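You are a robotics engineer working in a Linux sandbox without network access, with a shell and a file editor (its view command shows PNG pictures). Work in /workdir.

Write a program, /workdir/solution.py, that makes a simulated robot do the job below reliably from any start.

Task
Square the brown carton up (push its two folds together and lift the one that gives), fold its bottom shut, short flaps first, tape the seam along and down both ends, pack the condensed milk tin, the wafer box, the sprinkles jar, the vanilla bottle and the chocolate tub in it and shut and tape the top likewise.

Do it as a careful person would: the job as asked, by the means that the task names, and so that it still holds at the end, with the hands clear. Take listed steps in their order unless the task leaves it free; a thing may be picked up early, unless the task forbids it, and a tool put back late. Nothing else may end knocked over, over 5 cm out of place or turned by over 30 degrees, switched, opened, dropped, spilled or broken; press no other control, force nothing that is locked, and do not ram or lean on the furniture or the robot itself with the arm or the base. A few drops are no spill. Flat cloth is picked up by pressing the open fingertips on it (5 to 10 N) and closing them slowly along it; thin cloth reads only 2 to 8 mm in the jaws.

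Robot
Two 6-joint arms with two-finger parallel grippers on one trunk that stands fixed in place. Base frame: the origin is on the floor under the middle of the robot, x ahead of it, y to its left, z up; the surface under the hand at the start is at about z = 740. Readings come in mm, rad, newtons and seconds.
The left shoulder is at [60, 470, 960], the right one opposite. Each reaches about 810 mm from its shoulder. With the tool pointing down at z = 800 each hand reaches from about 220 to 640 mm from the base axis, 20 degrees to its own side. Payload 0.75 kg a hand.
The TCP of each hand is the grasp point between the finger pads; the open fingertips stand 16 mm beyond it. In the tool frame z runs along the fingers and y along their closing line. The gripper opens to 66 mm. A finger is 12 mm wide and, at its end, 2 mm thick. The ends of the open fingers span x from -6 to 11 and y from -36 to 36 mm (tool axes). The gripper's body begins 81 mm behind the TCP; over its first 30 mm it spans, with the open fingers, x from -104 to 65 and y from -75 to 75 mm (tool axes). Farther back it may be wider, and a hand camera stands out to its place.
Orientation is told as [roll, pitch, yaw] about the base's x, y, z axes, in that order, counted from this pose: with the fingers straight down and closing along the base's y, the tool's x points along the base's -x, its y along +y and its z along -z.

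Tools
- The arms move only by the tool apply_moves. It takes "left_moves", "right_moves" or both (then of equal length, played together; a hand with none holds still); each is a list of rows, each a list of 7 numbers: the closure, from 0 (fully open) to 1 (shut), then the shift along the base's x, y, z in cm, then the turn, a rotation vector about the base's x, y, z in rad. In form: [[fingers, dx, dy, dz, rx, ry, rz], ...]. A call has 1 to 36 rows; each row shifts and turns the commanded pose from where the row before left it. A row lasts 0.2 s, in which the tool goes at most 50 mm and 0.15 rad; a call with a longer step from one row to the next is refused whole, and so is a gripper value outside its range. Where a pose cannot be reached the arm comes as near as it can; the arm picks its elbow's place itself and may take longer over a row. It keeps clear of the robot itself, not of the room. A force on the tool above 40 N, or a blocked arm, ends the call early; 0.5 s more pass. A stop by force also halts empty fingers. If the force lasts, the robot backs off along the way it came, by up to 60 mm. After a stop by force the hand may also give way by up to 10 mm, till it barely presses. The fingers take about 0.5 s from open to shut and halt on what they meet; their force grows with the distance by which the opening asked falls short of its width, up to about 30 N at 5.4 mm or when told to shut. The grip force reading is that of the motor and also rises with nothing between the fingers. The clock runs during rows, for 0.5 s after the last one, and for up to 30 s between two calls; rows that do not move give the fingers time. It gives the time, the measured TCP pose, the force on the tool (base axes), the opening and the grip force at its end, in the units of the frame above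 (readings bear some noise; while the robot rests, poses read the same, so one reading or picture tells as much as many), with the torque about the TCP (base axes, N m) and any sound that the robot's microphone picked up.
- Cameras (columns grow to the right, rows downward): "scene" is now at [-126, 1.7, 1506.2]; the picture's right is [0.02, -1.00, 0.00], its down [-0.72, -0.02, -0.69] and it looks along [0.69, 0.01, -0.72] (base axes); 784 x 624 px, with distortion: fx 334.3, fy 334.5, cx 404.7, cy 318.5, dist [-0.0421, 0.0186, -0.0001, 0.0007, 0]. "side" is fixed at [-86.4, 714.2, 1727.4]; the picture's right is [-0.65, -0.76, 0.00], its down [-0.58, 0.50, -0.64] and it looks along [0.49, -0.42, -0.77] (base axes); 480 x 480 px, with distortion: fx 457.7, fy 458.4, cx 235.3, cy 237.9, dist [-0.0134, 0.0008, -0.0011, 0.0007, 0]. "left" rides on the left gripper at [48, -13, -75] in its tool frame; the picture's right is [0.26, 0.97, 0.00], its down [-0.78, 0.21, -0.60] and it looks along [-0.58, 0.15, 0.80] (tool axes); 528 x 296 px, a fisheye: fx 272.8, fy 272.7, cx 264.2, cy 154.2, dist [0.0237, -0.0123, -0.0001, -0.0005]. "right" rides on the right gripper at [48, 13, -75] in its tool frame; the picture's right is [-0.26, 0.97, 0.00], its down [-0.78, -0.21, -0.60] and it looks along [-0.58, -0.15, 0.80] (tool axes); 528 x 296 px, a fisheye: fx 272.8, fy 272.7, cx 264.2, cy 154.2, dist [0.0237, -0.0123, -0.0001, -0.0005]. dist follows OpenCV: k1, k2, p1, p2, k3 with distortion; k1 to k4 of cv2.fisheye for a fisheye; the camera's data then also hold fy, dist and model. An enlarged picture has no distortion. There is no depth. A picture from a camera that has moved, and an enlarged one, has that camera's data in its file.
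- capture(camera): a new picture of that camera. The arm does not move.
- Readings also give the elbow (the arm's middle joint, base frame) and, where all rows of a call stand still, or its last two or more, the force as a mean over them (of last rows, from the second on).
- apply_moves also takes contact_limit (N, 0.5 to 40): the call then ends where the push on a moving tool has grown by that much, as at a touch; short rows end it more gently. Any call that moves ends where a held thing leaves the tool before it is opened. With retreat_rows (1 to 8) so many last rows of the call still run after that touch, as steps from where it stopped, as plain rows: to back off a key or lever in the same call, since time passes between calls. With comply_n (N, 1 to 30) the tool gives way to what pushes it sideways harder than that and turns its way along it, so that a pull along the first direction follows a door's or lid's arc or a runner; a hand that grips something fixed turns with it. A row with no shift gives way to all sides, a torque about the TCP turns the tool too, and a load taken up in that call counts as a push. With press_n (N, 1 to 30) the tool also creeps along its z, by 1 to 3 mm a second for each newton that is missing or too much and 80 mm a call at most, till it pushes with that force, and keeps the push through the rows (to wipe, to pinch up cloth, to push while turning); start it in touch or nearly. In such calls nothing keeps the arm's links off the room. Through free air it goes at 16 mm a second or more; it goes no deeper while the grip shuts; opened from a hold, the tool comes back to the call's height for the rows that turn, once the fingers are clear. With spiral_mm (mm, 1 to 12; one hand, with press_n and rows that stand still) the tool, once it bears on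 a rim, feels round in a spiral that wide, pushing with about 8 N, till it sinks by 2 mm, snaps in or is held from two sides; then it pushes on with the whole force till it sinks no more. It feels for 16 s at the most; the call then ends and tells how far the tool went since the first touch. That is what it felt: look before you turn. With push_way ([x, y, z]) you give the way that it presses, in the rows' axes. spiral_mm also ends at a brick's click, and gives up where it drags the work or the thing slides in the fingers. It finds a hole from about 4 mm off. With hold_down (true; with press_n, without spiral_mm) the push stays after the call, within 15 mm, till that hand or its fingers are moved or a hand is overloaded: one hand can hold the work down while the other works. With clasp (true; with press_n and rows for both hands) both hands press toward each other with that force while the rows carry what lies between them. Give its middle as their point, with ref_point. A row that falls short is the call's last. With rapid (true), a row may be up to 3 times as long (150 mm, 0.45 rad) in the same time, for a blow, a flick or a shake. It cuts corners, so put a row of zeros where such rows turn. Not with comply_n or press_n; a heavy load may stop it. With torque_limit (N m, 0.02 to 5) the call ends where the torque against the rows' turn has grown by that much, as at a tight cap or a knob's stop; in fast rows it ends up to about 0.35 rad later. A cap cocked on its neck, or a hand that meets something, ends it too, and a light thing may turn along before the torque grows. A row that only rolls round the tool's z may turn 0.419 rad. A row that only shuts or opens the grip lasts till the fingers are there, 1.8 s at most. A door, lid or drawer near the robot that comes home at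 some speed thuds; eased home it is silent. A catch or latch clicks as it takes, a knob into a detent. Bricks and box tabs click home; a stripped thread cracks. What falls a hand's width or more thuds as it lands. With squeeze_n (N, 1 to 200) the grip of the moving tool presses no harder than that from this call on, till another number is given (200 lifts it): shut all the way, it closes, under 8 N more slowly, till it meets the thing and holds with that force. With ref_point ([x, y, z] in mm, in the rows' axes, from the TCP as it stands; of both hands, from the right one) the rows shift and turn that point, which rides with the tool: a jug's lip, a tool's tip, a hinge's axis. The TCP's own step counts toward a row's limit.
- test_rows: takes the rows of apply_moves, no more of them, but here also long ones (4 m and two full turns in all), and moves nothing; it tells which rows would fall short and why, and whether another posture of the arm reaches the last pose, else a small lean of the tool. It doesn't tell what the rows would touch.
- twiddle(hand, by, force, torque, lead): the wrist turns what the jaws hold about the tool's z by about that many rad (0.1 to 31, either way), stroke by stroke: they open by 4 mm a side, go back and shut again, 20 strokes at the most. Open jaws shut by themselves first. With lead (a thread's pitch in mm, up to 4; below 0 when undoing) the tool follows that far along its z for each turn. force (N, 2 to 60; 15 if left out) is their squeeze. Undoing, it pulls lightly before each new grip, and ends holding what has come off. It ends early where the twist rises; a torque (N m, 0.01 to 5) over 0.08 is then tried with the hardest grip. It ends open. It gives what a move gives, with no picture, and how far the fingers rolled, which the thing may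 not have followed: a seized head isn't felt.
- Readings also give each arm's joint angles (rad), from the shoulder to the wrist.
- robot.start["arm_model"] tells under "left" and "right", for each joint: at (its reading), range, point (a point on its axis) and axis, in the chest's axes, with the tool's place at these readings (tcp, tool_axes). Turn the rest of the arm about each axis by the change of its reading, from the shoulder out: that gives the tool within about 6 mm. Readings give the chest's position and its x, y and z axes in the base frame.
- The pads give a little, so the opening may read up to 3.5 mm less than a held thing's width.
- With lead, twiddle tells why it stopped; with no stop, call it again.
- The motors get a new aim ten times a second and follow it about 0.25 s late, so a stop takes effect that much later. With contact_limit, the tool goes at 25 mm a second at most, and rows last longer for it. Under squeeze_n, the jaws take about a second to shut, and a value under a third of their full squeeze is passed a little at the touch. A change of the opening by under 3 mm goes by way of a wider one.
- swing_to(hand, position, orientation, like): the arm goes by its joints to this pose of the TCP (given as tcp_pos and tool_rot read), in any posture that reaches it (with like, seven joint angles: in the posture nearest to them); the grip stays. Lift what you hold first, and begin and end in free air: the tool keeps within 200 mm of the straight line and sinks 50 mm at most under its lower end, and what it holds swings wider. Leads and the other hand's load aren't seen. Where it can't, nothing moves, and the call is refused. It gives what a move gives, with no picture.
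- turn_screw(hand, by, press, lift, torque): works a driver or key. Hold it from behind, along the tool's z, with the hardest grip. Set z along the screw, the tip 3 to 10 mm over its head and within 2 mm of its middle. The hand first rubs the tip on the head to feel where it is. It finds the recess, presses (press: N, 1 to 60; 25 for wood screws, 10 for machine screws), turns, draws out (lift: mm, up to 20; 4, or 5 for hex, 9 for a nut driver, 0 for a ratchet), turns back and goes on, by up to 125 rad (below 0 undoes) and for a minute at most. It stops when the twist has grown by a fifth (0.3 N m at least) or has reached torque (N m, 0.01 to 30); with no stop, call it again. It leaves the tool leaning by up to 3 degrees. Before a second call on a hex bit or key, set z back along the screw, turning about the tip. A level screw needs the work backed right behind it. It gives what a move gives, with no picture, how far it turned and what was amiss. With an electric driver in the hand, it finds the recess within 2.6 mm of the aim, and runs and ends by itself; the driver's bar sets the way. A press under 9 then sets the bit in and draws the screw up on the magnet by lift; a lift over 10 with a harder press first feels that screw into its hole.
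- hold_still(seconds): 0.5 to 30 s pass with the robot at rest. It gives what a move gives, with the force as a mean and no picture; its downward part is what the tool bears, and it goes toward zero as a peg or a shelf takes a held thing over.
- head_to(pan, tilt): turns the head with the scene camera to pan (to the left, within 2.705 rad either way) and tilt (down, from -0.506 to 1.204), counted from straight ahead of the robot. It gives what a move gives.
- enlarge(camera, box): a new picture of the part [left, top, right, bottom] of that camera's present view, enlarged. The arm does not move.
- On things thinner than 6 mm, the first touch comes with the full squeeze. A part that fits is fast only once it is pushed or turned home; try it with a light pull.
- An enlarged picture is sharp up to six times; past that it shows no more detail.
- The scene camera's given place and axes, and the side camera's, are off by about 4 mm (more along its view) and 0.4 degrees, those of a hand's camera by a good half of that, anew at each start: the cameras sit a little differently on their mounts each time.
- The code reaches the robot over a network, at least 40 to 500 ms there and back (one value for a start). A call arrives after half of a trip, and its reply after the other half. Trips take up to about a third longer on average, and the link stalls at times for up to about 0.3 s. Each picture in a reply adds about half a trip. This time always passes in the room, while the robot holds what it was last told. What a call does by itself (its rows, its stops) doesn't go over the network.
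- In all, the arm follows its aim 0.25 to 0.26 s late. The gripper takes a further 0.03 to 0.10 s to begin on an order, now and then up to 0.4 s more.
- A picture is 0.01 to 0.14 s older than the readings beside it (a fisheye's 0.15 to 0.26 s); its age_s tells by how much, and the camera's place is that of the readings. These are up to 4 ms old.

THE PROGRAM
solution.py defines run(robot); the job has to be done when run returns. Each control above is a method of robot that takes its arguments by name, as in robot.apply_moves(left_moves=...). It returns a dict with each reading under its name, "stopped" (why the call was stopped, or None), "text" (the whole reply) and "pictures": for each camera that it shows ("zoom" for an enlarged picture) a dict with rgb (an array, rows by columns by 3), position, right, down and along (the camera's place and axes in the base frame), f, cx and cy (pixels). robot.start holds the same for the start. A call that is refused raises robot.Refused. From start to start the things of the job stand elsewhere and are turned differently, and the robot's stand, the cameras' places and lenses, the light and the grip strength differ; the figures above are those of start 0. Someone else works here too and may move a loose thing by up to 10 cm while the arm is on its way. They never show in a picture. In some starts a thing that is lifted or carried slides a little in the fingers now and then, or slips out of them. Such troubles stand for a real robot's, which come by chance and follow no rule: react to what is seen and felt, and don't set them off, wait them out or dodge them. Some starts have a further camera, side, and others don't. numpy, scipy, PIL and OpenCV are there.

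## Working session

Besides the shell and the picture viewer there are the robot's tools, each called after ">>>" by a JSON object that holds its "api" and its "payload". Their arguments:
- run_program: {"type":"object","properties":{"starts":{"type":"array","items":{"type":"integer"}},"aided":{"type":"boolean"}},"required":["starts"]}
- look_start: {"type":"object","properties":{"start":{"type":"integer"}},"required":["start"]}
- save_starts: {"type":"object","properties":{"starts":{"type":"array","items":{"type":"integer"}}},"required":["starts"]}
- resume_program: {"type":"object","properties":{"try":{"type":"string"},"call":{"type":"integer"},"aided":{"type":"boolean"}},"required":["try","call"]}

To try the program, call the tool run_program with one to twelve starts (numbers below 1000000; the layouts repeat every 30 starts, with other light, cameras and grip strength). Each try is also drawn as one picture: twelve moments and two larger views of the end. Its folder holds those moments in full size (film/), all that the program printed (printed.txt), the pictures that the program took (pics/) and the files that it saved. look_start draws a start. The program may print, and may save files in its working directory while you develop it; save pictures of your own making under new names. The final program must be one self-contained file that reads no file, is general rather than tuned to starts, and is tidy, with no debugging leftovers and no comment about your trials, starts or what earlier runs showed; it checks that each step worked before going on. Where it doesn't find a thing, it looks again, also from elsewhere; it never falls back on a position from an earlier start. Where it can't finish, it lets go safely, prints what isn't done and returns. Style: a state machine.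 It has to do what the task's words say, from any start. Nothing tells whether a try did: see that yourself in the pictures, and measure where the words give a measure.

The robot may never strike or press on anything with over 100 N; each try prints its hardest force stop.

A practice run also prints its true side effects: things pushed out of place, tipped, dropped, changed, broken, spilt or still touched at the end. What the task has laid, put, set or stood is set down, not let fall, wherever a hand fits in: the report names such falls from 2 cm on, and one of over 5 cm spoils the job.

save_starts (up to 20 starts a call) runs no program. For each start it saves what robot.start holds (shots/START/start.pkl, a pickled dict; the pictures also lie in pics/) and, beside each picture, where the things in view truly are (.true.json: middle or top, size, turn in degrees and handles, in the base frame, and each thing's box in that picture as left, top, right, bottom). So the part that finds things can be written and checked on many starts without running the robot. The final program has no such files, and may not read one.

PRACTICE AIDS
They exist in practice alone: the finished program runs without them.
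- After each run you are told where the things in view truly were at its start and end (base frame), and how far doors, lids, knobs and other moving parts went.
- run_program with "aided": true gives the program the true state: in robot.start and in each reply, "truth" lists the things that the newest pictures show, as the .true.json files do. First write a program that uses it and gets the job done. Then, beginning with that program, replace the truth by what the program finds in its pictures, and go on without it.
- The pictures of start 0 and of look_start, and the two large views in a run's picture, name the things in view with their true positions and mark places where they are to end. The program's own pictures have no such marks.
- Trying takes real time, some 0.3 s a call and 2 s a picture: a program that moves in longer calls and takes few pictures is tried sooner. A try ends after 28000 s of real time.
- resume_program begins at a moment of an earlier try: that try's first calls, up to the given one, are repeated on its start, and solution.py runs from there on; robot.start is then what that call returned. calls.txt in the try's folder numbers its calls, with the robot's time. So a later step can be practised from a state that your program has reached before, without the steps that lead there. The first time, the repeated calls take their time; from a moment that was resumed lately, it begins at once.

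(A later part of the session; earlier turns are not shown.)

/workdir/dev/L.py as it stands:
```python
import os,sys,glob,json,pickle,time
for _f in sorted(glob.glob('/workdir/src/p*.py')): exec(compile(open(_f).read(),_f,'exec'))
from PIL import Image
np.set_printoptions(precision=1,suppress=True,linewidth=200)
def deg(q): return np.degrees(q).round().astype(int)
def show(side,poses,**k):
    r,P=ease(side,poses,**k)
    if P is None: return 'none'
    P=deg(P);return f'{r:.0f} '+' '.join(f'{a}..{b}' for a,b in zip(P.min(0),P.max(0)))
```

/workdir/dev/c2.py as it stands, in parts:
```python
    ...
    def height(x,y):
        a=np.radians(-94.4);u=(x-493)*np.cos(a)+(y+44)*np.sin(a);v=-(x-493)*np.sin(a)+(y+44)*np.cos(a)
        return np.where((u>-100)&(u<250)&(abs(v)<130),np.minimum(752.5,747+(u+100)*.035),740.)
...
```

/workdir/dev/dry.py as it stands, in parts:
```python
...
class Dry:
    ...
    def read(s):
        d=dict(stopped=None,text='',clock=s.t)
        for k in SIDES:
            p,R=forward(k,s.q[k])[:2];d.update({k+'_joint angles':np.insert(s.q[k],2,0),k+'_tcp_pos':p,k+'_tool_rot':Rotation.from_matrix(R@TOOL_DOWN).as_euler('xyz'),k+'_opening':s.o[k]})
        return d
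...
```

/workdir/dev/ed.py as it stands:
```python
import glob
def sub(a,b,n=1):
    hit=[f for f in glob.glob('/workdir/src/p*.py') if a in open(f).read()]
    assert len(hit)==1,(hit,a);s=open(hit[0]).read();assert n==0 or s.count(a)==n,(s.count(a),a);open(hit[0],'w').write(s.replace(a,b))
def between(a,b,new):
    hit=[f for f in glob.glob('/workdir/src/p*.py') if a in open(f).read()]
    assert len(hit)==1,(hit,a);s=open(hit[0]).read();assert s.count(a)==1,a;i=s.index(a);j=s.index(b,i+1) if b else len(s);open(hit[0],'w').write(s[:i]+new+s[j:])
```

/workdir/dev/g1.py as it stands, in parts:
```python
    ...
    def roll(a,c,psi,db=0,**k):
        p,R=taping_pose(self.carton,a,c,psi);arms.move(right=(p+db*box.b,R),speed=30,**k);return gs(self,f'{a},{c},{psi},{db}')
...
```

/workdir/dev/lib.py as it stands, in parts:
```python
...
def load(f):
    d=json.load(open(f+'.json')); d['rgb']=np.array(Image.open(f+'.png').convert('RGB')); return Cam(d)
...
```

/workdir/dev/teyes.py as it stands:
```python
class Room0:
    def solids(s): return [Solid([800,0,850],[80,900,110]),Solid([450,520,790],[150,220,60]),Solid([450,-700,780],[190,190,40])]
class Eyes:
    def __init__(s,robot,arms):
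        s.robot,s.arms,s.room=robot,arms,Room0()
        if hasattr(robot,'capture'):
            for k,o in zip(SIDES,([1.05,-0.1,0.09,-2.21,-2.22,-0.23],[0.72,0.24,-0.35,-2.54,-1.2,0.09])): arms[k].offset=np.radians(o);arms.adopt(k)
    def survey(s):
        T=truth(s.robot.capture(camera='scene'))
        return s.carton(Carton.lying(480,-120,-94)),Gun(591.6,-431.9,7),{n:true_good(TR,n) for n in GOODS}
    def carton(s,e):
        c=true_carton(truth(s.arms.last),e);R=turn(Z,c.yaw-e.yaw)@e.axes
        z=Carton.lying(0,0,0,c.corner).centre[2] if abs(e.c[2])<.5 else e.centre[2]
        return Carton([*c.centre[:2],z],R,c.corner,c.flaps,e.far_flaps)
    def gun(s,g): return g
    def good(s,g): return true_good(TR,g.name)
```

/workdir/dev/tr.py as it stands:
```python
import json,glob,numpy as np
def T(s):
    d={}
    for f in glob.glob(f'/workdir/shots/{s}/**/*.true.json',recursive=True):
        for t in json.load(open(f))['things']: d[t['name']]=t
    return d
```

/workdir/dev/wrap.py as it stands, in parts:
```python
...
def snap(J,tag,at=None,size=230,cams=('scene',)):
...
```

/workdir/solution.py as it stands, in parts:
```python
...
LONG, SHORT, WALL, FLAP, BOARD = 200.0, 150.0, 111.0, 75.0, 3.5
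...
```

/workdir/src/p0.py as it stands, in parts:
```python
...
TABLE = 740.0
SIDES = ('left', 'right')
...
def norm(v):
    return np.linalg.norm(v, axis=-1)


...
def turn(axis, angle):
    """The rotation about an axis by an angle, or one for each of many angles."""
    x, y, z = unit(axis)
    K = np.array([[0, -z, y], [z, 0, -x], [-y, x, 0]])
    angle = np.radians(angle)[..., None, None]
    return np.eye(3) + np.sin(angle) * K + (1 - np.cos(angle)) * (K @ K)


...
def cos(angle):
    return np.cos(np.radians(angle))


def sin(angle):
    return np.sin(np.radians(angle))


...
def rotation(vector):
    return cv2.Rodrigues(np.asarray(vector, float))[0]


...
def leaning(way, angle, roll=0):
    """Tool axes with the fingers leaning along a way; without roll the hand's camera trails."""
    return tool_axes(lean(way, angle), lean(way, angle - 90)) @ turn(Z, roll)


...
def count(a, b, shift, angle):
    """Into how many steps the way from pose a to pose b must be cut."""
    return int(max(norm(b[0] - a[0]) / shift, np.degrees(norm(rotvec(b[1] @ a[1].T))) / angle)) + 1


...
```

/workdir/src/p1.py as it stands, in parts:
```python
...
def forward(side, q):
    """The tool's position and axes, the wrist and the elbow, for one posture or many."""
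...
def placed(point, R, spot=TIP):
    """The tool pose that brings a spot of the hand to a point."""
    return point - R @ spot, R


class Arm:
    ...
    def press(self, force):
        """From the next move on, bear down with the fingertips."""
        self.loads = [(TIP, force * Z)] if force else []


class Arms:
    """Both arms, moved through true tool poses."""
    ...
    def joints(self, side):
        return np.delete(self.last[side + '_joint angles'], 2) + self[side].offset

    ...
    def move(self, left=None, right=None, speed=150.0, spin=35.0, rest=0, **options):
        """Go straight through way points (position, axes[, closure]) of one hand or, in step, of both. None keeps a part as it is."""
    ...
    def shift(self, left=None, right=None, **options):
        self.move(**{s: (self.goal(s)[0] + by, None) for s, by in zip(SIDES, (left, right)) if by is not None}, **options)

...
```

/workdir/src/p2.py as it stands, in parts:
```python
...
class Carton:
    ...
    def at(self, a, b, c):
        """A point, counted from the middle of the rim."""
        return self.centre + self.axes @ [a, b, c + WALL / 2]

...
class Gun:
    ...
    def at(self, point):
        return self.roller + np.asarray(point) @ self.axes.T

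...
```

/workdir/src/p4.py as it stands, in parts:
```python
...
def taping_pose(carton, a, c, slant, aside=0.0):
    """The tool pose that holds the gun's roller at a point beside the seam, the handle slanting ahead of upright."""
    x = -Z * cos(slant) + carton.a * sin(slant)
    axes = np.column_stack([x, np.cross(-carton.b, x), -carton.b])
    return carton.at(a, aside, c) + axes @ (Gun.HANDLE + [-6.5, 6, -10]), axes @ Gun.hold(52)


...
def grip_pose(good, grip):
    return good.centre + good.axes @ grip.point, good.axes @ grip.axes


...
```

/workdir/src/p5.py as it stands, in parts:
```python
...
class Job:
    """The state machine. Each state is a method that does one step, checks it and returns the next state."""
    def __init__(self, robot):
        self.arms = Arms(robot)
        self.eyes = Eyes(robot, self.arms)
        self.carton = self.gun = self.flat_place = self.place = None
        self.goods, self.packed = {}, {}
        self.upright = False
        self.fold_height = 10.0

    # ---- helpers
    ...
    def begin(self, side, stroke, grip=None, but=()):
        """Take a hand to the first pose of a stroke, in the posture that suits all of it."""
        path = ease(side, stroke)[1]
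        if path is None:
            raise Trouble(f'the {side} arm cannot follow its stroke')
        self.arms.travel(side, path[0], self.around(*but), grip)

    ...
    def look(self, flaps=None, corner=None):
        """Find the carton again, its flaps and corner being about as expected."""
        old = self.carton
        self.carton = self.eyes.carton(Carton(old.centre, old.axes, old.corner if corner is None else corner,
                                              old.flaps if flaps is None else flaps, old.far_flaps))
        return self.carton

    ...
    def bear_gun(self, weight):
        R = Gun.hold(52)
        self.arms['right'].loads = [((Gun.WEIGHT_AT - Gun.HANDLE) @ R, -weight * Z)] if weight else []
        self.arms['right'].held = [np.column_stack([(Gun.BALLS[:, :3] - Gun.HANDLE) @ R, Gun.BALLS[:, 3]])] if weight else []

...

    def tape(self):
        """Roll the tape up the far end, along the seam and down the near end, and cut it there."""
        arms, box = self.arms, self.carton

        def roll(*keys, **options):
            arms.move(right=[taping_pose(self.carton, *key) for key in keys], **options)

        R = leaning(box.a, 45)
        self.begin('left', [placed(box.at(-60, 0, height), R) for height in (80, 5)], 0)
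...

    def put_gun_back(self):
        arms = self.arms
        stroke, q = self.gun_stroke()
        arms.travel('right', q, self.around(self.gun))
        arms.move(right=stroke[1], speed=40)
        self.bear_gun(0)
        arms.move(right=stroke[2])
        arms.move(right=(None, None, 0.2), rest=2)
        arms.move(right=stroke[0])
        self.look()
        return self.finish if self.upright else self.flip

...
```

View /workdir/v/a.jpg

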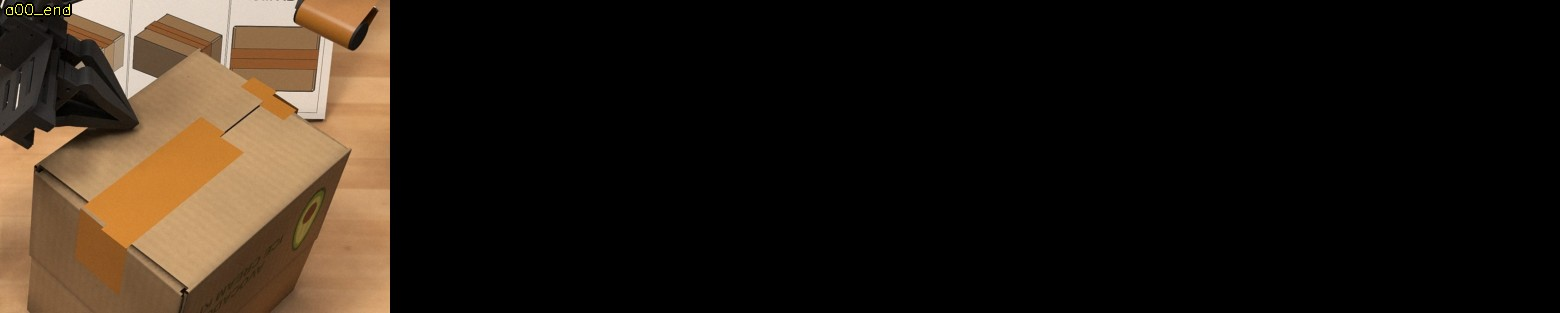

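```bash
cd /workdir
cat > /tmp/e.py <<'E'
exec(open('/workdir/dev/ed.py').read())
between("    def tape(self):","    def put_gun_back(self):",'''    def roll(self, *keys, **options):
        """Move the gun's roller through keys (a, c, slant); tells how often the tape was heard to come off its roll."""
        self.arms.heard = ''
        self.arms.move(right=[taping_pose(self.carton, *key, self.aside) for key in keys], **options)
        return self.arms.heard.count('rip')

    def tape(self):
        """Hold both long flaps down, and roll the tape up the far end."""
        arms, box = self.arms, self.carton
        R = leaning(box.a, 45)
        self.begin('left', [placed(box.at(-60, 0, height), R) for height in (80, 5)], 0)
        arms['left'].press(22)
        arms.move(left=placed(box.at(-60, 0, 5), R), speed=40)
        box = self.look((90,) * 4)
        self.begin('right', [taping_pose(box, *key) for key in ((150, 30, 0), (135, -48, -42), (0, 3, 0), (-100, -55, 58))], but=[self.gun])
        self.bear_gun(7)
        self.roll((135, -48, -42), (122, -48, -42), speed=80)
        self.roll((100, -48, -42), (100, -4, -42), (118, 0, -40), speed=30)
        return self.tape_seam

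    def tape_seam(self):
        """Roll the tape along the seam, the left hand stepping aside on the way, then down the near end, and cut it there."""
        arms, box = self.arms, self.carton
        self.roll((116, 22, -28), (93, 22, -15), speed=50)
        self.roll((93, 3, -15), (30, 3, -6), speed=35)
        arms['left'].press(0)
        arms.shift(left=10 * Z, speed=30)
        arms.shift(left=30 * Z - 30 * box.a)
        R = leaning(turn(Z, -50) @ box.a, 55)
        arms.move(left=[(*placed(box.at(-70, 80, 40), R), 1), placed(box.at(-10, 55, 30), R)])
        arms.move(left=placed(box.at(-10, 55, 5), R), speed=30)
        arms['left'].press(24)
        arms.move(left=(None, None))
        self.roll((-95, 3, 3), (-97, 22, 10), speed=40)
        self.roll((-124, 18, 45), (-124, -8, 58), speed=50, spin=25)
        self.roll((-97, -8, 58), (-97, -52, 58), speed=30)
        self.roll((-112, -56, 36), (-150, -56, 32), (-150, 60, 20), speed=80, spin=25)
        arms['left'].press(0)
        arms.move(left=[placed(box.at(-10, 55, 30), R), placed(box.at(-120, 200, 120), R)])
        self.bear_gun(3.7)
        return self.put_gun_back

''')
sub("        self.fold_height = 10.0\n","        self.fold_height, self.aside = 10.0, 0.0\n")
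sub("[-6.5, 6, -10]","[-6.5, 6, -13]")
E
python3 /tmp/e.py; python3 dev/dry.py 2>&1 | grep tape|cut -c1-90; dev/mk "teyes.py@Job.aside=0@SNAP=('put_gun_back','flip','spread','pack')@STOP=('raise_flaps',)@VERB=('tape','tape_seam','flip')" 58 5
```

```text
tape t137 cpu0.1
tape_seam t174 cpu0.1 jump-22@None hands-13@248:4/16
tape t545 cpu0.1
tape_seam t582 cpu0.1 jump-35@None hands-13@248:4/16
058_start0 m05_tape_129.9.pkl ['55', '129.9', 's']
```

>>> {"api": "resume_program", "payload": {"try": "058_start0", "call": 55, "aided": true}}

```text
start 0: the program ran to its end; ended at 399 s after 105 calls; force stops 0; side effects: none; picture: runs/062_start0/film.png
truly, at the start (base frame, mm): brown carton middle [493.0, -44.0, 742.0], turned -94.0 degrees; condensed milk tin middle [359.0, 205.0, 773.0], turned -3.0 degrees; brown carton inside top [444.0, -40.0, 818.0], turned -94.0 degrees; wafer box middle [442.0, 154.0, 780.0], turned 74.0 degrees; sprinkles jar middle [618.0, 144.0, 777.0], turned -4.0 degrees; vanilla bottle middle [548.0, 143.0, 781.0], turned 172.0 degrees; chocolate tub middle [643.0, 233.0, 767.0], turned 63.0 degrees; brown carton left bottom flap middle [405.0, -12.0, 748.0], turned to 0.0 degrees (shut 90.0, open 0.0); brown carton front bottom flap middle [399.0, -37.0, 742.0], turned to 0.0 degrees (shut 90.0, open 0.0); brown carton back bottom flap middle [388.0, -186.0, 751.0], turned to 0.0 degrees (shut 90.0, open 0.0); brown carton left wall middle [495.0, -19.0, 748.0], turned to 2.0 degrees (shut 90.0, open 0.0); brown carton back wall middle [481.0, -193.0, 751.0], turned to 178.0 degrees (shut 90.0, open 0.0); brown carton left top flap middle [585.0, -26.0, 748.0], turned to 0.0 degrees (shut 90.0, open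 0.0); brown carton front top flap middle [587.0, -51.0, 742.0], turned to 0.0 degrees (shut 90.0, open 0.0); brown carton back top flap middle [575.0, -201.0, 751.0], turned to 0.0 degrees (shut 90.0, open 0.0); yellow pudding basin middle [465.0, 510.0, 776.0], turned -90.0 degrees
truly, at the end (base frame, mm): brown carton middle [443.0, -101.0, 797.0], turned -45.0 degrees; condensed milk tin middle [359.0, -185.0, 778.0], turned -146.0 degrees; wafer box middle [408.0, -133.0, 784.0], turned 45.0 degrees; sprinkles jar middle [268.0, -2.0, 777.0], turned -43.0 degrees; vanilla bottle middle [548.0, 143.0, 781.0], turned 172.0 degrees; chocolate tub middle [643.0, 233.0, 767.0], turned 63.0 degrees; brown carton left top flap middle [294.0, -62.0, 867.0], turned to -61.8 degrees (shut 90.0, open 0.0); brown carton left wall middle [319.0, -85.0, 797.0], turned to 87.4 degrees (shut 90.0, open 0.0); brown carton left bottom flap middle [347.0, -111.0, 745.0], turned to 89.7 degrees (shut 90.0, open 0.0); brown carton front top flap middle [466.0, -78.0, 873.0], turned to -59.1 degrees (shut 90.0, open 0.0); brown carton front bottom flap middle [416.0, -128.0, 742.0], turned to 90.1 degrees (shut 90.0, open 0.0); brown carton back wall middle [339.0, -214.0, 797.0], turned to 92.6 degrees (shut 90.0, open 0.0); brown carton back bottom flap middle [366.0, -187.0, 742.0], turned to 90.0 degrees (shut 90.0, open 0.0); brown carton back top flap middle [315.0, -237.0, 872.0], turned to -60.2 degrees (shut 90.0, open 0.0); brown carton right bottom flap middle [435.0, -204.0, 745.0], turned to 89.7 degrees (shut 90.0, open 0.0); brown carton right wall middle [462.0, -230.0, 797.0], turned to 87.4 degrees (shut 90.0, open 0.0)
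truly, parts that move: brown carton left bottom flap turns from 90 (shut) to 0 (open) degrees: 0 at the start, 0 to 90 on the way, 89.7 at the end; brown carton front bottom flap turns from 90 (shut) to 0 (open) degrees: 0 at the start, 0 to 90.3 on the way, 90.1 at the end; brown carton back bottom flap turns from 90 (shut) to 0 (open) degrees: 0 at the start, 0 to 90.3 on the way, 90 at the end; brown carton left wall turns from 90 (shut) to 0 (open) degrees: 2 at the start, 2 to 87.4 on the way, 87.4 at the end; brown carton back wall turns from 90 (shut) to 0 (open) degrees: 178 at the start, 92.6 to 178 on the way, 92.6 at the end; brown carton left top flap turns from 90 (shut) to 0 (open) degrees: 0 at the start, -61.9 to 0 on the way, -61.8 at the end; brown carton front top flap turns from 90 (shut) to 0 (open) degrees: 0 at the start, -59.5 to 1.5 on the way, -59.1 at the end; brown carton back top flap turns from 90 (shut) to 0 (open) degrees: 0 at the start, -60.5 to 0.2 on the way, -60.2 at the end
```

```bash
cd /workdir && dev/last 4 390
```

```text
/workdir/runs/062_start0
 l:e[0 -2 0] o66 C[409 -156 872] y-46.4 th87 f[89 89 52 46]
 l:e[-3 -1 1] o65 C[410 -159 871] y-46.2 th87 f[90 90 90 90]
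 r:e[2 0 -3] o22 C[410 -158 871] y-46.4 th87 f[90 90 90 90]
 r:e[0 0 1] o22 C[410 -158 871] y-46.4 th87 f[90 90 90 90]
 r:e[1 0 0] o22 C[410 -158 871] y-46.4 th87 f[90 90 90 90] rip, rip
0 tape t148 cpu0 C[410 -158 871] y-46.4 th87 f[90 90 90 90]
 r:e[0 -1 1] o22 C[410 -158 871] y-46.3 th87 f[90 90 90 90]
 r:e[-2 -1 9] o22 C[410 -158 871] y-46.2 th87 f[90 90 90 90] rip, rip
 l:e[-1 -2 0] o66 C[410 -158 871] y-46.3 th87 f[90 90 90 90]
 l:e[1 -2 1] o66 C[410 -158 871] y-46.3 th87 f[90 90 90 90]
 l:e[0 0 0] o0 C[410 -158 871] y-46.3 th87 f[90 90 90 90]
 l:e[0 -2 2] o0 C[410 -158 871] y-46.3 th87 f[90 90 90 90]
 l:e[0 -2 1] o0 C[410 -158 871] y-46.2 th87 f[90 90 90 90]
 r:e[1 2 0] o22 C[410 -158 871] y-46.2 th87 f[90 90 90 90] rip, rip, rip, rip
 r:e[0 0 0] o22 C[410 -158 871] y-46.2 th87 f[90 90 90 90]
 r:e[-6 3 -2] o22 C[410 -158 871] y-46.2 th87 f[90 90 90 90] rip, rip
 r:e[0 1 1] o22 C[410 -158 871] y-46.3 th87 f[90 90 90 90] snap
 l:e[2 0 -1] o0 C[410 -158 871] y-46.2 th87 f[90 90 90 90]
1 tape_seam t184 cpu1 C[410 -158 871] y-46.2 th87 f[90 90 90 90]
2 put_gun_back t198 cpu0 C[411 -158 871] y-46.5 th87 f[90 90 90 90]
 r:e[2 1 0] o66 C[411 -158 871] y-46.3 th87 f[90 90 90 90]
 l:e[0 0 -1] o66 C[410 -158 871] y-46.3 th87 f[90 90 90 90]
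 l:e[0 1 -1] o66 r:e[-1 3 -2] o66 C[410 -158 871] y-46.3 th87 f[90 90 90 90]
 l:e[-7 -2 -1] o65 r:e[12 -18 0] o64 C[410 -163 871] y-45.3 th87 f[90 90 90 90]
 l:e[2 3 -2] o66 r:e[12 -17 -2] o66 C[398 -114 962] y-64.9 th87 f[90 90 90 90]
 l:e[3 5 -1] o66 r:e[10 -17 -5] o66 C[392 -114 932] y-66.7 th87 f[90 90 90 90]
 l:e[-7 -3 4] o66 r:e[14 -18 2] o64 C[401 -170 797] y-44.6 th87 f[90 90 90 90]
 l:e[1 -1 0] o66 r:e[1 0 -1] o66 C[398 -164 797] y-45.3 th87 f[90 90 90 90]
 l:e[1 -1 -2] o66 r:e[2 -1 2] o66 C[398 -164 798] y-45.3 th87 f[90 90 90 90]
3 flip t240 cpu1 C[398 -164 798] y-45.0 th93 f[-1 1 1 0]
4 spread t262 cpu0 C[397 -163 797] y-45.3 th93 f[-1 1 -60 -60]
5 spread t277 cpu0 C[391 -157 797] y-45.3 th93 f[-62 -58 -59 -60]
6 spread t277 cpu0 C[391 -157 797] y-45.3 th93 f[-62 -58 -59 -60]
7 pack t300 cpu3 C[391 -157 797] y-45.4 th93 f[-62 -58 -59 -60]
8 pack t327 cpu1 C[391 -157 797] y-45.3 th93 f[-62 -58 -59 -60]
9 pack t342 cpu1 C[391 -157 797] y-45.3 th93 f[-62 -58 -59 -60]
10 pack t364 cpu0 C[391 -158 797] y-45.3 th93 f[-62 -58 -59 -60]
11 pack t384 cpu3 C[391 -158 797] y-45.3 th93 f[-62 -58 -59 -60]
pack ^^^^^^^^^^^^^^^^^^^^^^^^^^^^^^^^^^^^^^
 File "solution.py", line 1218, in _lp
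 try: _play(A,frames,*a,**k)
 ~~~~~^^^^^^^^^^^^^^^^^
 File "solution.py", line 347, in play
 raise Trouble(why)
<run_path>.Trouble: stopped in row 1 (right hand): the held thing left the tool; the commanded pose is now the measured one
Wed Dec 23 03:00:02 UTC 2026
```

View /workdir/v/a.jpg

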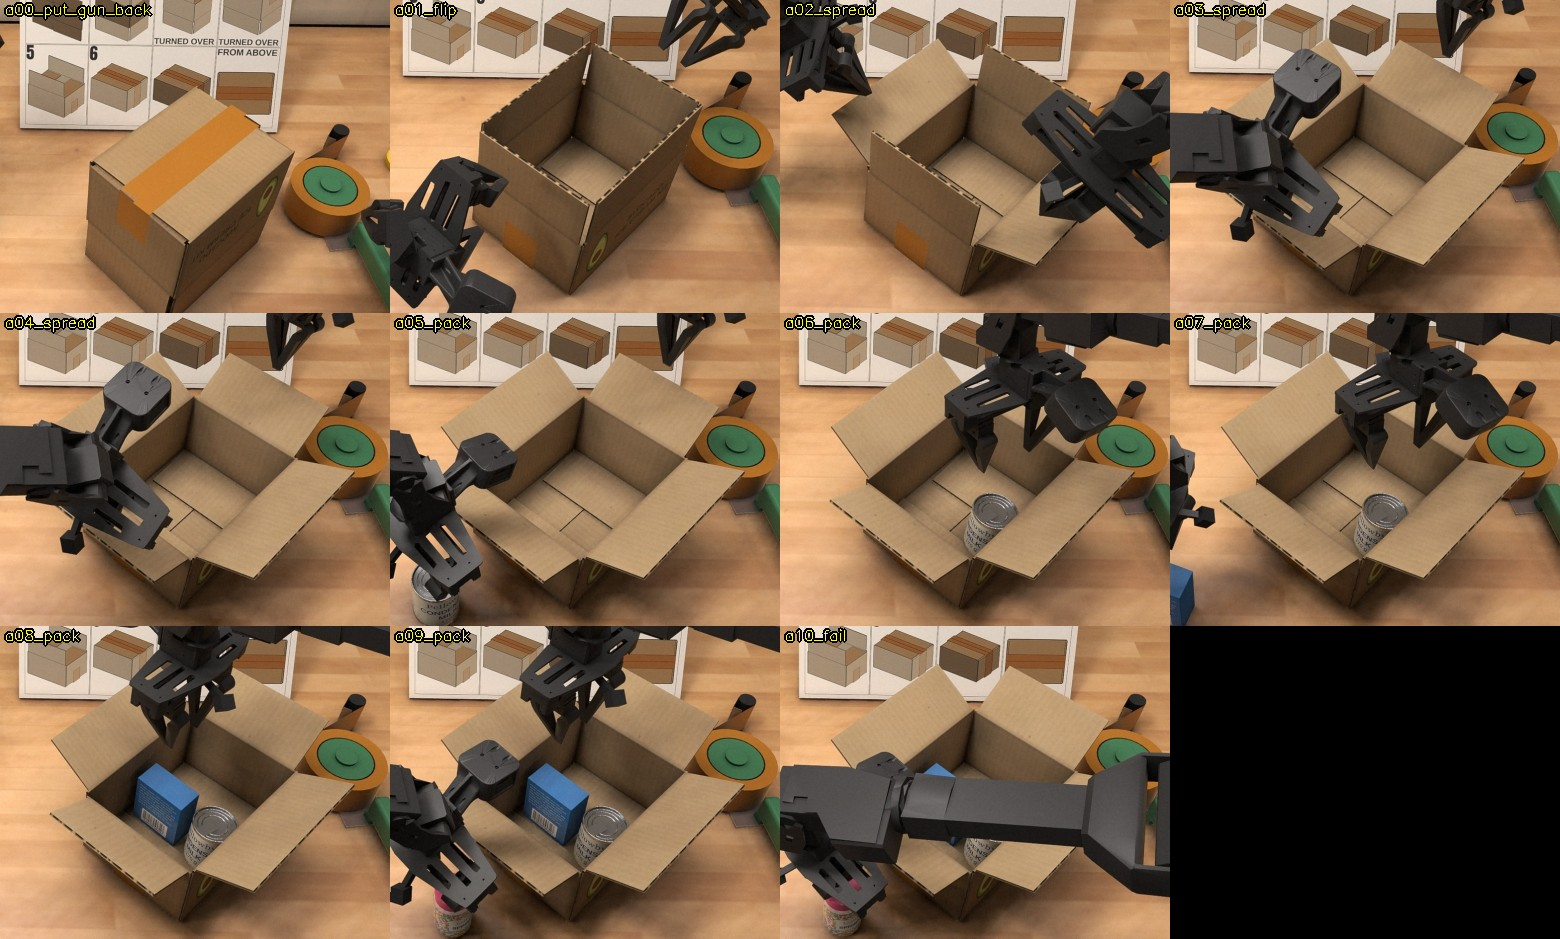

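```bash
cd /workdir
cat > dev/g2.py <<'E'
_take=Job.take
def take(self,side,good,grip):
    p,R=grip_pose(good,grip);print('take',side,good.name,p,'axis in tool',R[2]*57)
    mv=Arms.move;n=[0]
    def m(A,**k):
        try: mv(A,**k)
        finally:
            n[0]+=1
            if n[0]<3 and side=='right' and 'jar' in good.name: snap(self,'g',good.centre,70,('scene',side))
    Arms.move=m
    try:_take(self,side,good,grip)
    finally: Arms.move=mv
Job.take=take
E
dev/mk "teyes.py@g2.py@Job.aside=0@STOP=('pack',)@VERB=('pack',)" 62 12
```

```text
062_start0 m12_pack_384.1.pkl ['152', '384.1', 's']
```

>>> {"api": "resume_program", "payload": {"try": "062_start0", "call": 152, "aided": true}}

```text
start 0: the program ran to its end; ended at 381 s after 2 calls; force stops 1, the hardest at 54 N; side effects: none; picture: runs/063_start0/film.png
truly, at the start (base frame, mm): brown carton middle [493.0, -44.0, 742.0], turned -94.0 degrees; condensed milk tin middle [359.0, 205.0, 773.0], turned -3.0 degrees; brown carton inside top [444.0, -40.0, 818.0], turned -94.0 degrees; wafer box middle [442.0, 154.0, 780.0], turned 74.0 degrees; sprinkles jar middle [618.0, 144.0, 777.0], turned -4.0 degrees; vanilla bottle middle [548.0, 143.0, 781.0], turned 172.0 degrees; chocolate tub middle [643.0, 233.0, 767.0], turned 63.0 degrees; brown carton left bottom flap middle [405.0, -12.0, 748.0], turned to 0.0 degrees (shut 90.0, open 0.0); brown carton front bottom flap middle [399.0, -37.0, 742.0], turned to 0.0 degrees (shut 90.0, open 0.0); brown carton back bottom flap middle [388.0, -186.0, 751.0], turned to 0.0 degrees (shut 90.0, open 0.0); brown carton left wall middle [495.0, -19.0, 748.0], turned to 2.0 degrees (shut 90.0, open 0.0); brown carton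 back wall middle [481.0, -193.0, 751.0], turned to 178.0 degrees (shut 90.0, open 0.0); brown carton left top flap middle [585.0, -26.0, 748.0], turned to 0.0 degrees (shut 90.0, open 0.0); brown carton front top flap middle [587.0, -51.0, 742.0], turned to 0.0 degrees (shut 90.0, open 0.0); brown carton back top flap middle [575.0, -201.0, 751.0], turned to 0.0 degrees (shut 90.0, open 0.0); yellow pudding basin middle [465.0, 510.0, 776.0], turned -90.0 degrees
truly, at the end (base frame, mm): brown carton middle [409.0, -173.0, 742.0], turned 16.0 degrees; condensed milk tin middle [365.0, -177.0, 930.0], turned -156.0 degrees; wafer box middle [266.0, 83.0, 780.0], turned 69.0 degrees; sprinkles jar middle [268.0, -3.0, 777.0], turned -35.0 degrees; vanilla bottle middle [548.0, 143.0, 781.0], turned 172.0 degrees; chocolate tub middle [643.0, 233.0, 767.0], turned 63.0 degrees; brown carton left top flap middle [288.0, -115.0, 819.0], turned to -1.4 degrees (shut 90.0, open 0.0); brown carton back top flap middle [389.0, -84.0, 881.0], turned to 22.4 degrees (shut 90.0, open 0.0); brown carton front top flap middle [382.0, -84.0, 745.0], turned to 4.3 degrees (shut 90.0, open 0.0); brown carton left wall middle [314.0, -201.0, 819.0], turned to 87.4 degrees (shut 90.0, open 0.0); brown carton right top flap middle [485.0, -57.0, 818.0], turned to -1.3 degrees (shut 90.0, open 0.0); brown carton back wall middle [415.0, -172.0, 895.0], turned to 92.6 degrees (shut 90.0, open 0.0); brown carton left bottom flap middle [365.0, -241.0, 817.0], turned to 88.6 degrees (shut 90.0, open 0.0); brown carton right wall middle [509.0, -144.0, 819.0], turned to 87.4 degrees (shut 90.0, open 0.0); brown carton back bottom flap middle [437.0, -248.0, 865.0], turned to 52.0 degrees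 (shut 90.0, open 0.0); brown carton right bottom flap middle [488.0, -205.0, 820.0], turned to 88.7 degrees (shut 90.0, open 0.0)
truly, parts that move: brown carton left bottom flap turns from 90 (shut) to 0 (open) degrees: 0 at the start, 0 to 90 on the way, 88.6 at the end; brown carton front bottom flap turns from 90 (shut) to 0 (open) degrees: 0 at the start, 0 to 90.3 on the way, 45.5 at the end; brown carton back bottom flap turns from 90 (shut) to 0 (open) degrees: 0 at the start, 0 to 90.3 on the way, 52 at the end; brown carton left wall turns from 90 (shut) to 0 (open) degrees: 2 at the start, 2 to 87.7 on the way, 87.4 at the end; brown carton back wall turns from 90 (shut) to 0 (open) degrees: 178 at the start, 92.4 to 178 on the way, 92.6 at the end; brown carton left top flap turns from 90 (shut) to 0 (open) degrees: 0 at the start, -1.4 to 1 on the way, -1.4 at the end; brown carton front top flap turns from 90 (shut) to 0 (open) degrees: 0 at the start, 0 to 4.9 on the way, 4.3 at the end; brown carton back top flap turns from 90 (shut) to 0 (open) degrees: 0 at the start, -1.8 to 53.1 on the way, 22.4 at the end
```

```bash
cd /workdir && dev/last 4 390
```

```text
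/workdir/runs/063_start0
pack ~~~~~~~~~~~^^^^^^^^^^^^^^^^^^^^^^^^^^^^^^^^^^^^^^^^
 File "solution.py", line 417, in travel
 way = self.route(side, arm.q, goal, TRUNK + list(solids) + [self.body(OTHER[side])])
 File "solution.py", line 412, in route
 raise Trouble(f'the {side} arm finds no free way')
<run_path>.Trouble: the left arm finds no free way
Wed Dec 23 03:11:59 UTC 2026
```

View /workdir/v/a.jpg

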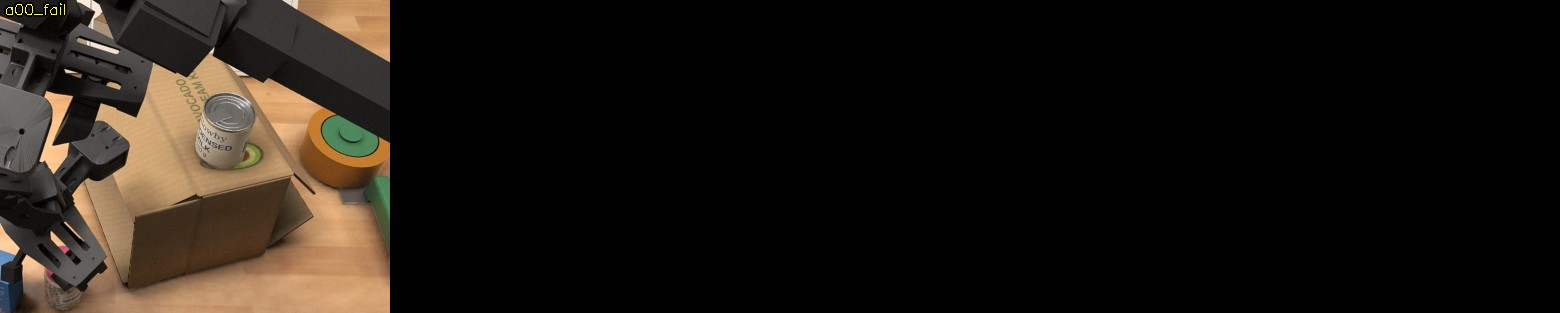

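```bash
cd /workdir
cat dev/lib.py; grep -n "def run" -A32 runs/005*/solution.py | tail -36 | cut -c1-200; cd dev; python3 - <<'E'
import pickle,glob,numpy as np
np.set_printoptions(precision=2,suppress=True,linewidth=200)
D=pickle.load(open(glob.glob('/workdir/runs/005*/cal.pkl')[0],'rb'))
for d in D[:1]+D[8:10]: print(d['cam'],{k:(v.shape if k=='rgb' else v) for k,v in d['pic'].items()})
A=[]
for s in range(30):
    S=pickle.load(open(f'/workdir/shots/{s}/start.pkl','rb'));p=S['pictures'];A.append([*S['head pan, tilt'],*p['scene']['position'],p['scene']['f'],p['left']['f'],*S['left_tcp_pos'],*S['right_tcp_pos'],*S['chest position'],*p['scene']['rgb'].shape[:2]])
print(np.min(A,0));print(np.max(A,0))
E
```

```text
import os
for _f in ['kin','arm','mot','reg','dbg']:
    exec(open(f'/workdir/dev/{_f}.py').read())
import pickle,json,glob,sys
from PIL import Image
np.set_printoptions(precision=2,suppress=True,linewidth=200)
def load(f):
    d=json.load(open(f+'.json')); d['rgb']=np.array(Image.open(f+'.png').convert('RGB')); return Cam(d)
def show(side,poses,**k):
    r,q=ease(side,poses,**k)
    if q is None: return 'none'
    P=np.degrees(trace(side,poses,q)).round().astype(int)
    return f'{r:.0f} '+' '.join(f'{a}..{b}' for a,b in zip(P.min(0),P.max(0)))
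177:def run(robot):
178-    A=Arms(robot)
179-    print(robot.test_rows(right_moves=[[0,1,0,0,0,0,0]]))
180-    print(robot.test_rows(right_moves=[[0,1,0,0,0,0,0],[0,60,0,0,0,0,0]]))
181-    data=[]
182-    A.move(left=([300,560,1060],TOOL_DOWN),right=([300,-600,1060],TOOL_DOWN),speed=240)
183-    for b in [[170,200,340,335],[280,200,450,335],[380,200,550,335],[540,200,770,385],[170,300,340,435],[280,300,450,435],[380,300,550,435],[500,300,670,435]]:
184-        r=robot.enlarge(camera='scene',box=b)
185-        data.append(dict(cam='scene',pic=r['pictures']['zoom'],truth=r.get('truth')))
186-    rng=np.random.default_rng(1)
187-    for side,sg in(('right',-1),('left',1)):
188-        n=0
189-        while n<16:
190-            p=np.array([rng.uniform(330,540),rng.uniform(-300,-20) if sg<0 else rng.uniform(-120,200),rng.uniform(900,1030)])
191-            z=unit([rng.uniform(-.3,.6),-sg*rng.uniform(-.2,1.2),-1])
192-            R=tool_axes(z,[-1,0,0])@turn(Z,rng.uniform(-2,2))
193-            c=p+R@[48,0,-75];a=R@[-.58,0,.8]
194-            if a[2]>-.5: continue
195-            t=c+a*(740-c[2])/a[2]
196-            if not(380<t[0]<650 and -300<t[1]<200):continue
197-            qs=postures(side,p,R)
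198-            if not qs or (qs[0]<LOW+.1).any() or (qs[0]>HIGH-.1).any() or qs[0][2]<.5: continue
199-            try: A.swing(side,p,R,qs[0])
200-            except robot.Refused as e: print(e);continue
201-            n+=1
202-            A.last=robot.hold_still(seconds=.5)
203-            t0=time.time()
204-            r=robot.capture(camera=side)
205-            t1=time.time()
206-            r2=robot.enlarge(camera=side,box=[124,0,404,250])
207-            print(side,A.joints(side)-qs[0],A.read(side)[0]-p,round(t1-t0,1),round(time.time()-t1,1))
208-            data.append(dict(cam=side,pic=r2['pictures']['zoom'],full=r['pictures'][side],q=A.joints(side),qc=qs[0],pose=A.read(side),truth=r.get('truth')))
209-        A.swing(side,[300,sg*600,1060],TOOL_DOWN,postures(side,np.array([300,sg*600,1060]),TOOL_DOWN)[0])
scene {'position': array([-126. ,    1.7, 1506.2]), 'right': array([ 0.02, -1.  ,  0.  ]), 'down': array([-0.72, -0.02, -0.69]), 'along': array([ 0.69,  0.01, -0.72]), 'f': 1498.6, 'cx': 1074.4, 'cy': 547.9, 'age_s': 0.116, 'rgb': (630, 784, 3)}
right {'position': array([ 472.6, -227.1, 1041.9]), 'right': array([0.39, 0.76, 0.52]), 'down': array([ 0.84, -0.52,  0.12]), 'along': array([ 0.36,  0.39, -0.85]), 'f': 416.3, 'cx': 264.3, 'cy': 325.7, 'age_s': 0.245, 'rgb': (528, 528, 3)}
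right {'position': array([341.4, -86.6, 997.3]), 'right': array([-0.13,  0.99, -0.05]), 'down': array([0.74, 0.13, 0.66]), 'along': array([ 0.66,  0.05, -0.75]), 'f': 416.3, 'cx': 264.3, 'cy': 325.7, 'age_s': 0.23, 'rgb': (528, 528, 3)}
[  -0.28    0.76 -151.4   -17.3  1480.1   311.6   272.8   263.8    35.8   967.7   269.6  -382.8   980.     -0.1    -0.2   959.8   624.    784.  ]
[   0.31    1.18 -123.5    22.5  1510.4   429.3   272.8   401.4   746.7  1106.    396.5   -91.3  1106.7     0.2     0.2   960.2   624.    784.  ]
```

```bash
cd /workdir && cat > src/p3.py <<'E'


# ---------------------------------------------------------------- pictures

PLAN = np.stack(np.broadcast_arrays(np.arange(170.0, 780.0), np.arange(-720.0, 560.0)[:, None], TABLE), -1)


def blur(image, sigma):
    return cv2.GaussianBlur(image, (0, 0), max(sigma, 0.3))


class View:
    """A picture and the camera that took it."""

    def __init__(self, picture):
        self.rgb = np.asarray(picture['rgb'], np.uint8)
        self.size = np.array(self.rgb.shape[1::-1])
        self.place = np.array(picture['position'], float)
        u, _, vt = np.linalg.svd(np.column_stack([picture['right'], picture['down'], picture['along']]))
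        self.axes = u @ vt
        self.focal, self.middle = np.array([picture['f'], picture.get('fy', picture['f'])]), np.array([picture['cx'], picture['cy']])
        self.angles = self.radii = None
        if picture.get('model') == 'fisheye':
            self.angles = np.linspace(0, 1.4, 300)
            self.radii = self.angles * np.polyval([*picture['dist'][::-1], 1], self.angles ** 2)

    def moved(self, step):
        """The view after a small shift and turn of its camera, in the camera's own axes."""
        view = copy.copy(self)
        view.place, view.axes = self.place + self.axes @ step[:3], self.axes @ rotation(step[3:])
        return view

    def carried(self, old, new):
        """The view after the hand with the camera has gone from one pose to another."""
        view, R = copy.copy(self), new[1] @ old[1].T
        view.place, view.axes = new[0] + R @ (self.place - old[0]), R @ self.axes
        return view

    def project(self, P):
        local = (P - self.place) @ self.axes
        xy = local[..., :2] / np.maximum(local[..., 2:], 1e-3)
        if self.angles is not None:
            r = norm(xy)[..., None] + 1e-9
            xy = xy * np.interp(np.arctan(r), self.angles, self.radii) / r
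        return xy * self.focal + self.middle

    def on_level(self, pixels, z):
        """Where the rays through pixels meet a height."""
        xy = (pixels - self.middle) / self.focal
        if self.angles is not None:
            r = norm(xy)[..., None] + 1e-9
            xy = xy * np.tan(np.interp(r, self.radii, self.angles)) / r
        rays = xy @ self.axes[:, :2].T + self.axes[:, 2]
        return self.place + rays * ((z - self.place[2]) / rays[..., 2])[..., None]

    def sample(self, image, P):
        """What an image of this view shows at points, and whether they are in it."""
        pixels = self.project(P)
        inside = ((pixels > 0) & (pixels < self.size - 1)).all(-1)
        flat = np.where(inside[..., None], pixels, 0).reshape(-1, 2).astype(np.float32)
        values = cv2.remap(image, np.resize(flat, (len(flat) // 256 + 1, 256, 2)), None, cv2.INTER_LINEAR)
        return values.reshape(-1, *image.shape[2:])[:len(flat)].reshape(*inside.shape, *image.shape[2:]), inside

    def scale(self, point):
        """Pixels per mm at a point."""
        return self.focal[0] / norm(point - self.place)


def grain(rgb):
    """The fine pattern of a picture, whatever its light."""
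    light = np.log(rgb[..., 1:].mean(-1, dtype=np.float32) + 8)
    detail = blur(light, 1.3) - blur(light, 6)
    return detail / np.sqrt(blur(detail * detail, 8) + 0.008 ** 2)


class TableMap:
    """The table from above as the scene camera sees it. The hands' cameras are located by its grain."""

    def __init__(self, views, surface):
        self.surface = surface
        total, weight = np.zeros((2, *surface.shape[:2]), np.float32)
        for view in views:
            rgb, seen = view.sample(blur(view.rgb, 0.6), surface)
            inner = cv2.erode(seen.astype(np.uint8), np.ones((25, 25), np.uint8))
            total += grain(rgb) * inner
            weight += inner
        self.grain, self.seen = total / np.maximum(weight, 1), weight > 0

    def matches(self, view, reach, half):
        """Pairs of points: where the view puts a patch of the table, and where the map has it."""
        rgb, seen = view.sample(blur(view.rgb, 0.4), self.surface)
        rays = self.surface - view.place
        seen &= self.seen & (rgb[..., 0] > rgb[..., 2] + 18.0) & (norm(rays[..., :2]) < -2 * rays[..., 2])
        usable = cv2.blur(seen.astype(np.float32), (2 * half + 9,) * 2) > 0.995
        pattern, wide, pairs = grain(rgb), half + reach, []
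        for i, j in np.argwhere(usable[wide:-wide - 1:18, wide:-wide - 1:18]) * 18 + wide:
            fit = cv2.matchTemplate(self.grain[i - wide:i + wide + 1, j - wide:j + wide + 1],
                                    pattern[i - half:i + half + 1, j - half:j + half + 1], cv2.TM_CCOEFF_NORMED)
            a, b = np.unravel_index(fit.argmax(), fit.shape)
            if fit[a, b] > 0.5 and 0 < min(a, b) and max(a, b) < 2 * reach:
                s = fit[a - 1:a + 2, b - 1:b + 2]
                twist = (s[2, 2] + s[0, 0] - s[2, 0] - s[0, 2]) / 4
                bend = np.array([[s[1, 0] + s[1, 2] - 2 * s[1, 1], twist], [twist, s[0, 1] + s[2, 1] - 2 * s[1, 1]]])
                if np.linalg.eigvalsh(bend)[1] < -0.006:
                    rest = np.linalg.solve(bend, [s[1, 0] - s[1, 2], s[0, 1] - s[2, 1]]) / 2
                    pairs.append([self.surface[i, j], self.surface[i + a - reach, j + b - reach] + [*np.clip(rest, -1, 1), 0]])
        return np.array(pairs)

    def landmarks(self, view):
        """Pixels of a view and the points of the table that they show; None if too few agree."""
        for reach, half, tolerance in ((55, 22, 3.0), (8, 18, 1.2)):
            pairs = self.matches(view, reach, half)
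            if len(pairs) >= 12:
                pairs = pairs[cv2.findHomography(pairs[:, 0, :2], pairs[:, 1, :2], cv2.RANSAC, tolerance)[1].ravel() > 0]
            if len(pairs) < 12:
                return None
            pixels, points = view.project(pairs[:, 0]), pairs[:, 1]
            spread = np.repeat([20, 0.1], 3)
            fit = least_squares(lambda x: np.r_[(view.moved(x * spread).on_level(pixels, points[:, 2]) - points).ravel(), x],
                                np.zeros(6), loss='soft_l1', f_scale=0.5)
            view = view.moved(fit.x * spread)
        return pixels, points


def calibrate(scene, shots):
    """From shots (side, joint readings, view, pixels, table points): the errors of each camera's mount and of each arm's joints."""
    spread = np.r_[[4] * 3, [0.007] * 3, ([2.5] * 3 + [0.004] * 3 + [0.04] * 6) * 2]

    def parts(x):
        scene_mount, left_mount, left, right_mount, right = np.split(x * spread, 5)
        return {'scene': scene_mount, 'left': left_mount, 'right': right_mount}, {'left': left, 'right': right}

    def misses(x):
        mounts, offsets = parts(x)
        found, true_scene = [x], scene.moved(mounts['scene'])
        for side, q, view, pixels, points in shots:
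            view = view.moved(mounts[side]).carried(forward(side, q), forward(side, q + offsets[side]))
            miss = view.on_level(pixels, points[:, 2]) - true_scene.on_level(scene.project(points), points[:, 2])
            found.append(miss[::len(miss) // 30 + 1, :2].ravel())
        return np.concatenate(found)

    fit = least_squares(misses, least_squares(misses, np.zeros(30), max_nfev=4).x, loss='soft_l1', max_nfev=20)
    return *parts(fit.x), np.median(np.abs(fit.fun))
E
cat > /tmp/a.py <<'E'
exec(open('/workdir/dev/L.py').read())
np.set_printoptions(precision=2)
D=pickle.load(open(glob.glob('/workdir/runs/005*/cal.pkl')[0],'rb'))
x,y=PLAN[...,0],PLAN[...,1];a=np.radians(-94.4);u=(x-493)*np.cos(a)+(y+44)*np.sin(a);v=-(x-493)*np.sin(a)+(y+44)*np.cos(a)
S=PLAN.copy();S[...,2]=np.where((u>-100)&(u<250)&(abs(v)<130),np.minimum(752.5,747+(u+100)*.035),740.)
sc=[View(d['pic']) for d in D[:8]];t0=time.time();M=TableMap(sc,S);print(time.time()-t0)
out={}
for key in('full','pic'):
    sh=[];t0=time.time()
    for d in D[8:]:
        V=View(d[key]);l=M.landmarks(V)
        if l: sh.append((d['cam'],d['q'],V,*l))
    print([len(s[3]) for s in sh],time.time()-t0)
    for sub in(sh,sh[::2],sh[1::2]):
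        t0=time.time();m,o,r=calibrate(sc[0],sub);print(key,r.round(2),m['scene'][:3],np.degrees(m['scene'][3:]),*[np.degrees(o[s]) for s in SIDES],round(time.time()-t0,1))
E
python3 /tmp/a.py
```

```text
0.6307981014251709
[134, 148, 117, 138, 144, 159, 127, 103, 155, 141, 90, 108, 150, 107, 181, 138, 61, 195, 106, 174, 167, 243, 177, 111, 207, 81, 198, 150, 95, 165, 68, 223] 12.402966737747192
full 0.31 [-1.76 -4.84 -0.39] [-0.03  0.28  0.18] [ 1.01 -0.04  0.03 -2.21 -2.16 -0.25] [ 0.73  0.21 -0.36 -2.51 -1.19  0.14] 1.9
full 0.27 [-1.85 -4.64 -1.55] [-0.04  0.27  0.14] [ 1.05 -0.24  0.27 -2.18 -2.22 -0.19] [ 0.74  0.14 -0.25 -2.47 -1.21  0.03] 1.0
full 0.27 [-1.   -4.47  0.49] [0.02 0.24 0.19] [ 0.96  0.07 -0.12 -2.21 -2.12 -0.29] [ 0.66  0.35 -0.58 -2.44 -1.12  0.08] 1.1
[113, 138, 129, 161, 227, 217, 123, 101, 147, 155, 117, 101, 181, 87, 182, 191, 76, 163, 101, 215, 168, 275, 173, 119, 187, 93, 164, 158, 98, 144, 67, 258] 9.925053119659424
pic 0.26 [-2.58 -4.1  -0.51] [0.02 0.32 0.15] [ 1.01 -0.1   0.11 -2.2  -2.22 -0.26] [ 0.73  0.17 -0.32 -2.53 -1.24  0.17] 2.0
pic 0.23 [-2.68 -2.91 -1.06] [0.04 0.28 0.05] [ 1.02 -0.34  0.42 -2.16 -2.3  -0.18] [ 0.82  0.13 -0.28 -2.51 -1.24  0.07] 0.9
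pic 0.22 [-1.61 -4.01  0.08] [0.05 0.3  0.23] [ 0.99  0.05 -0.1  -2.19 -2.17 -0.3 ] [ 0.67  0.2  -0.33 -2.51 -1.27  0.15] 0.9
```

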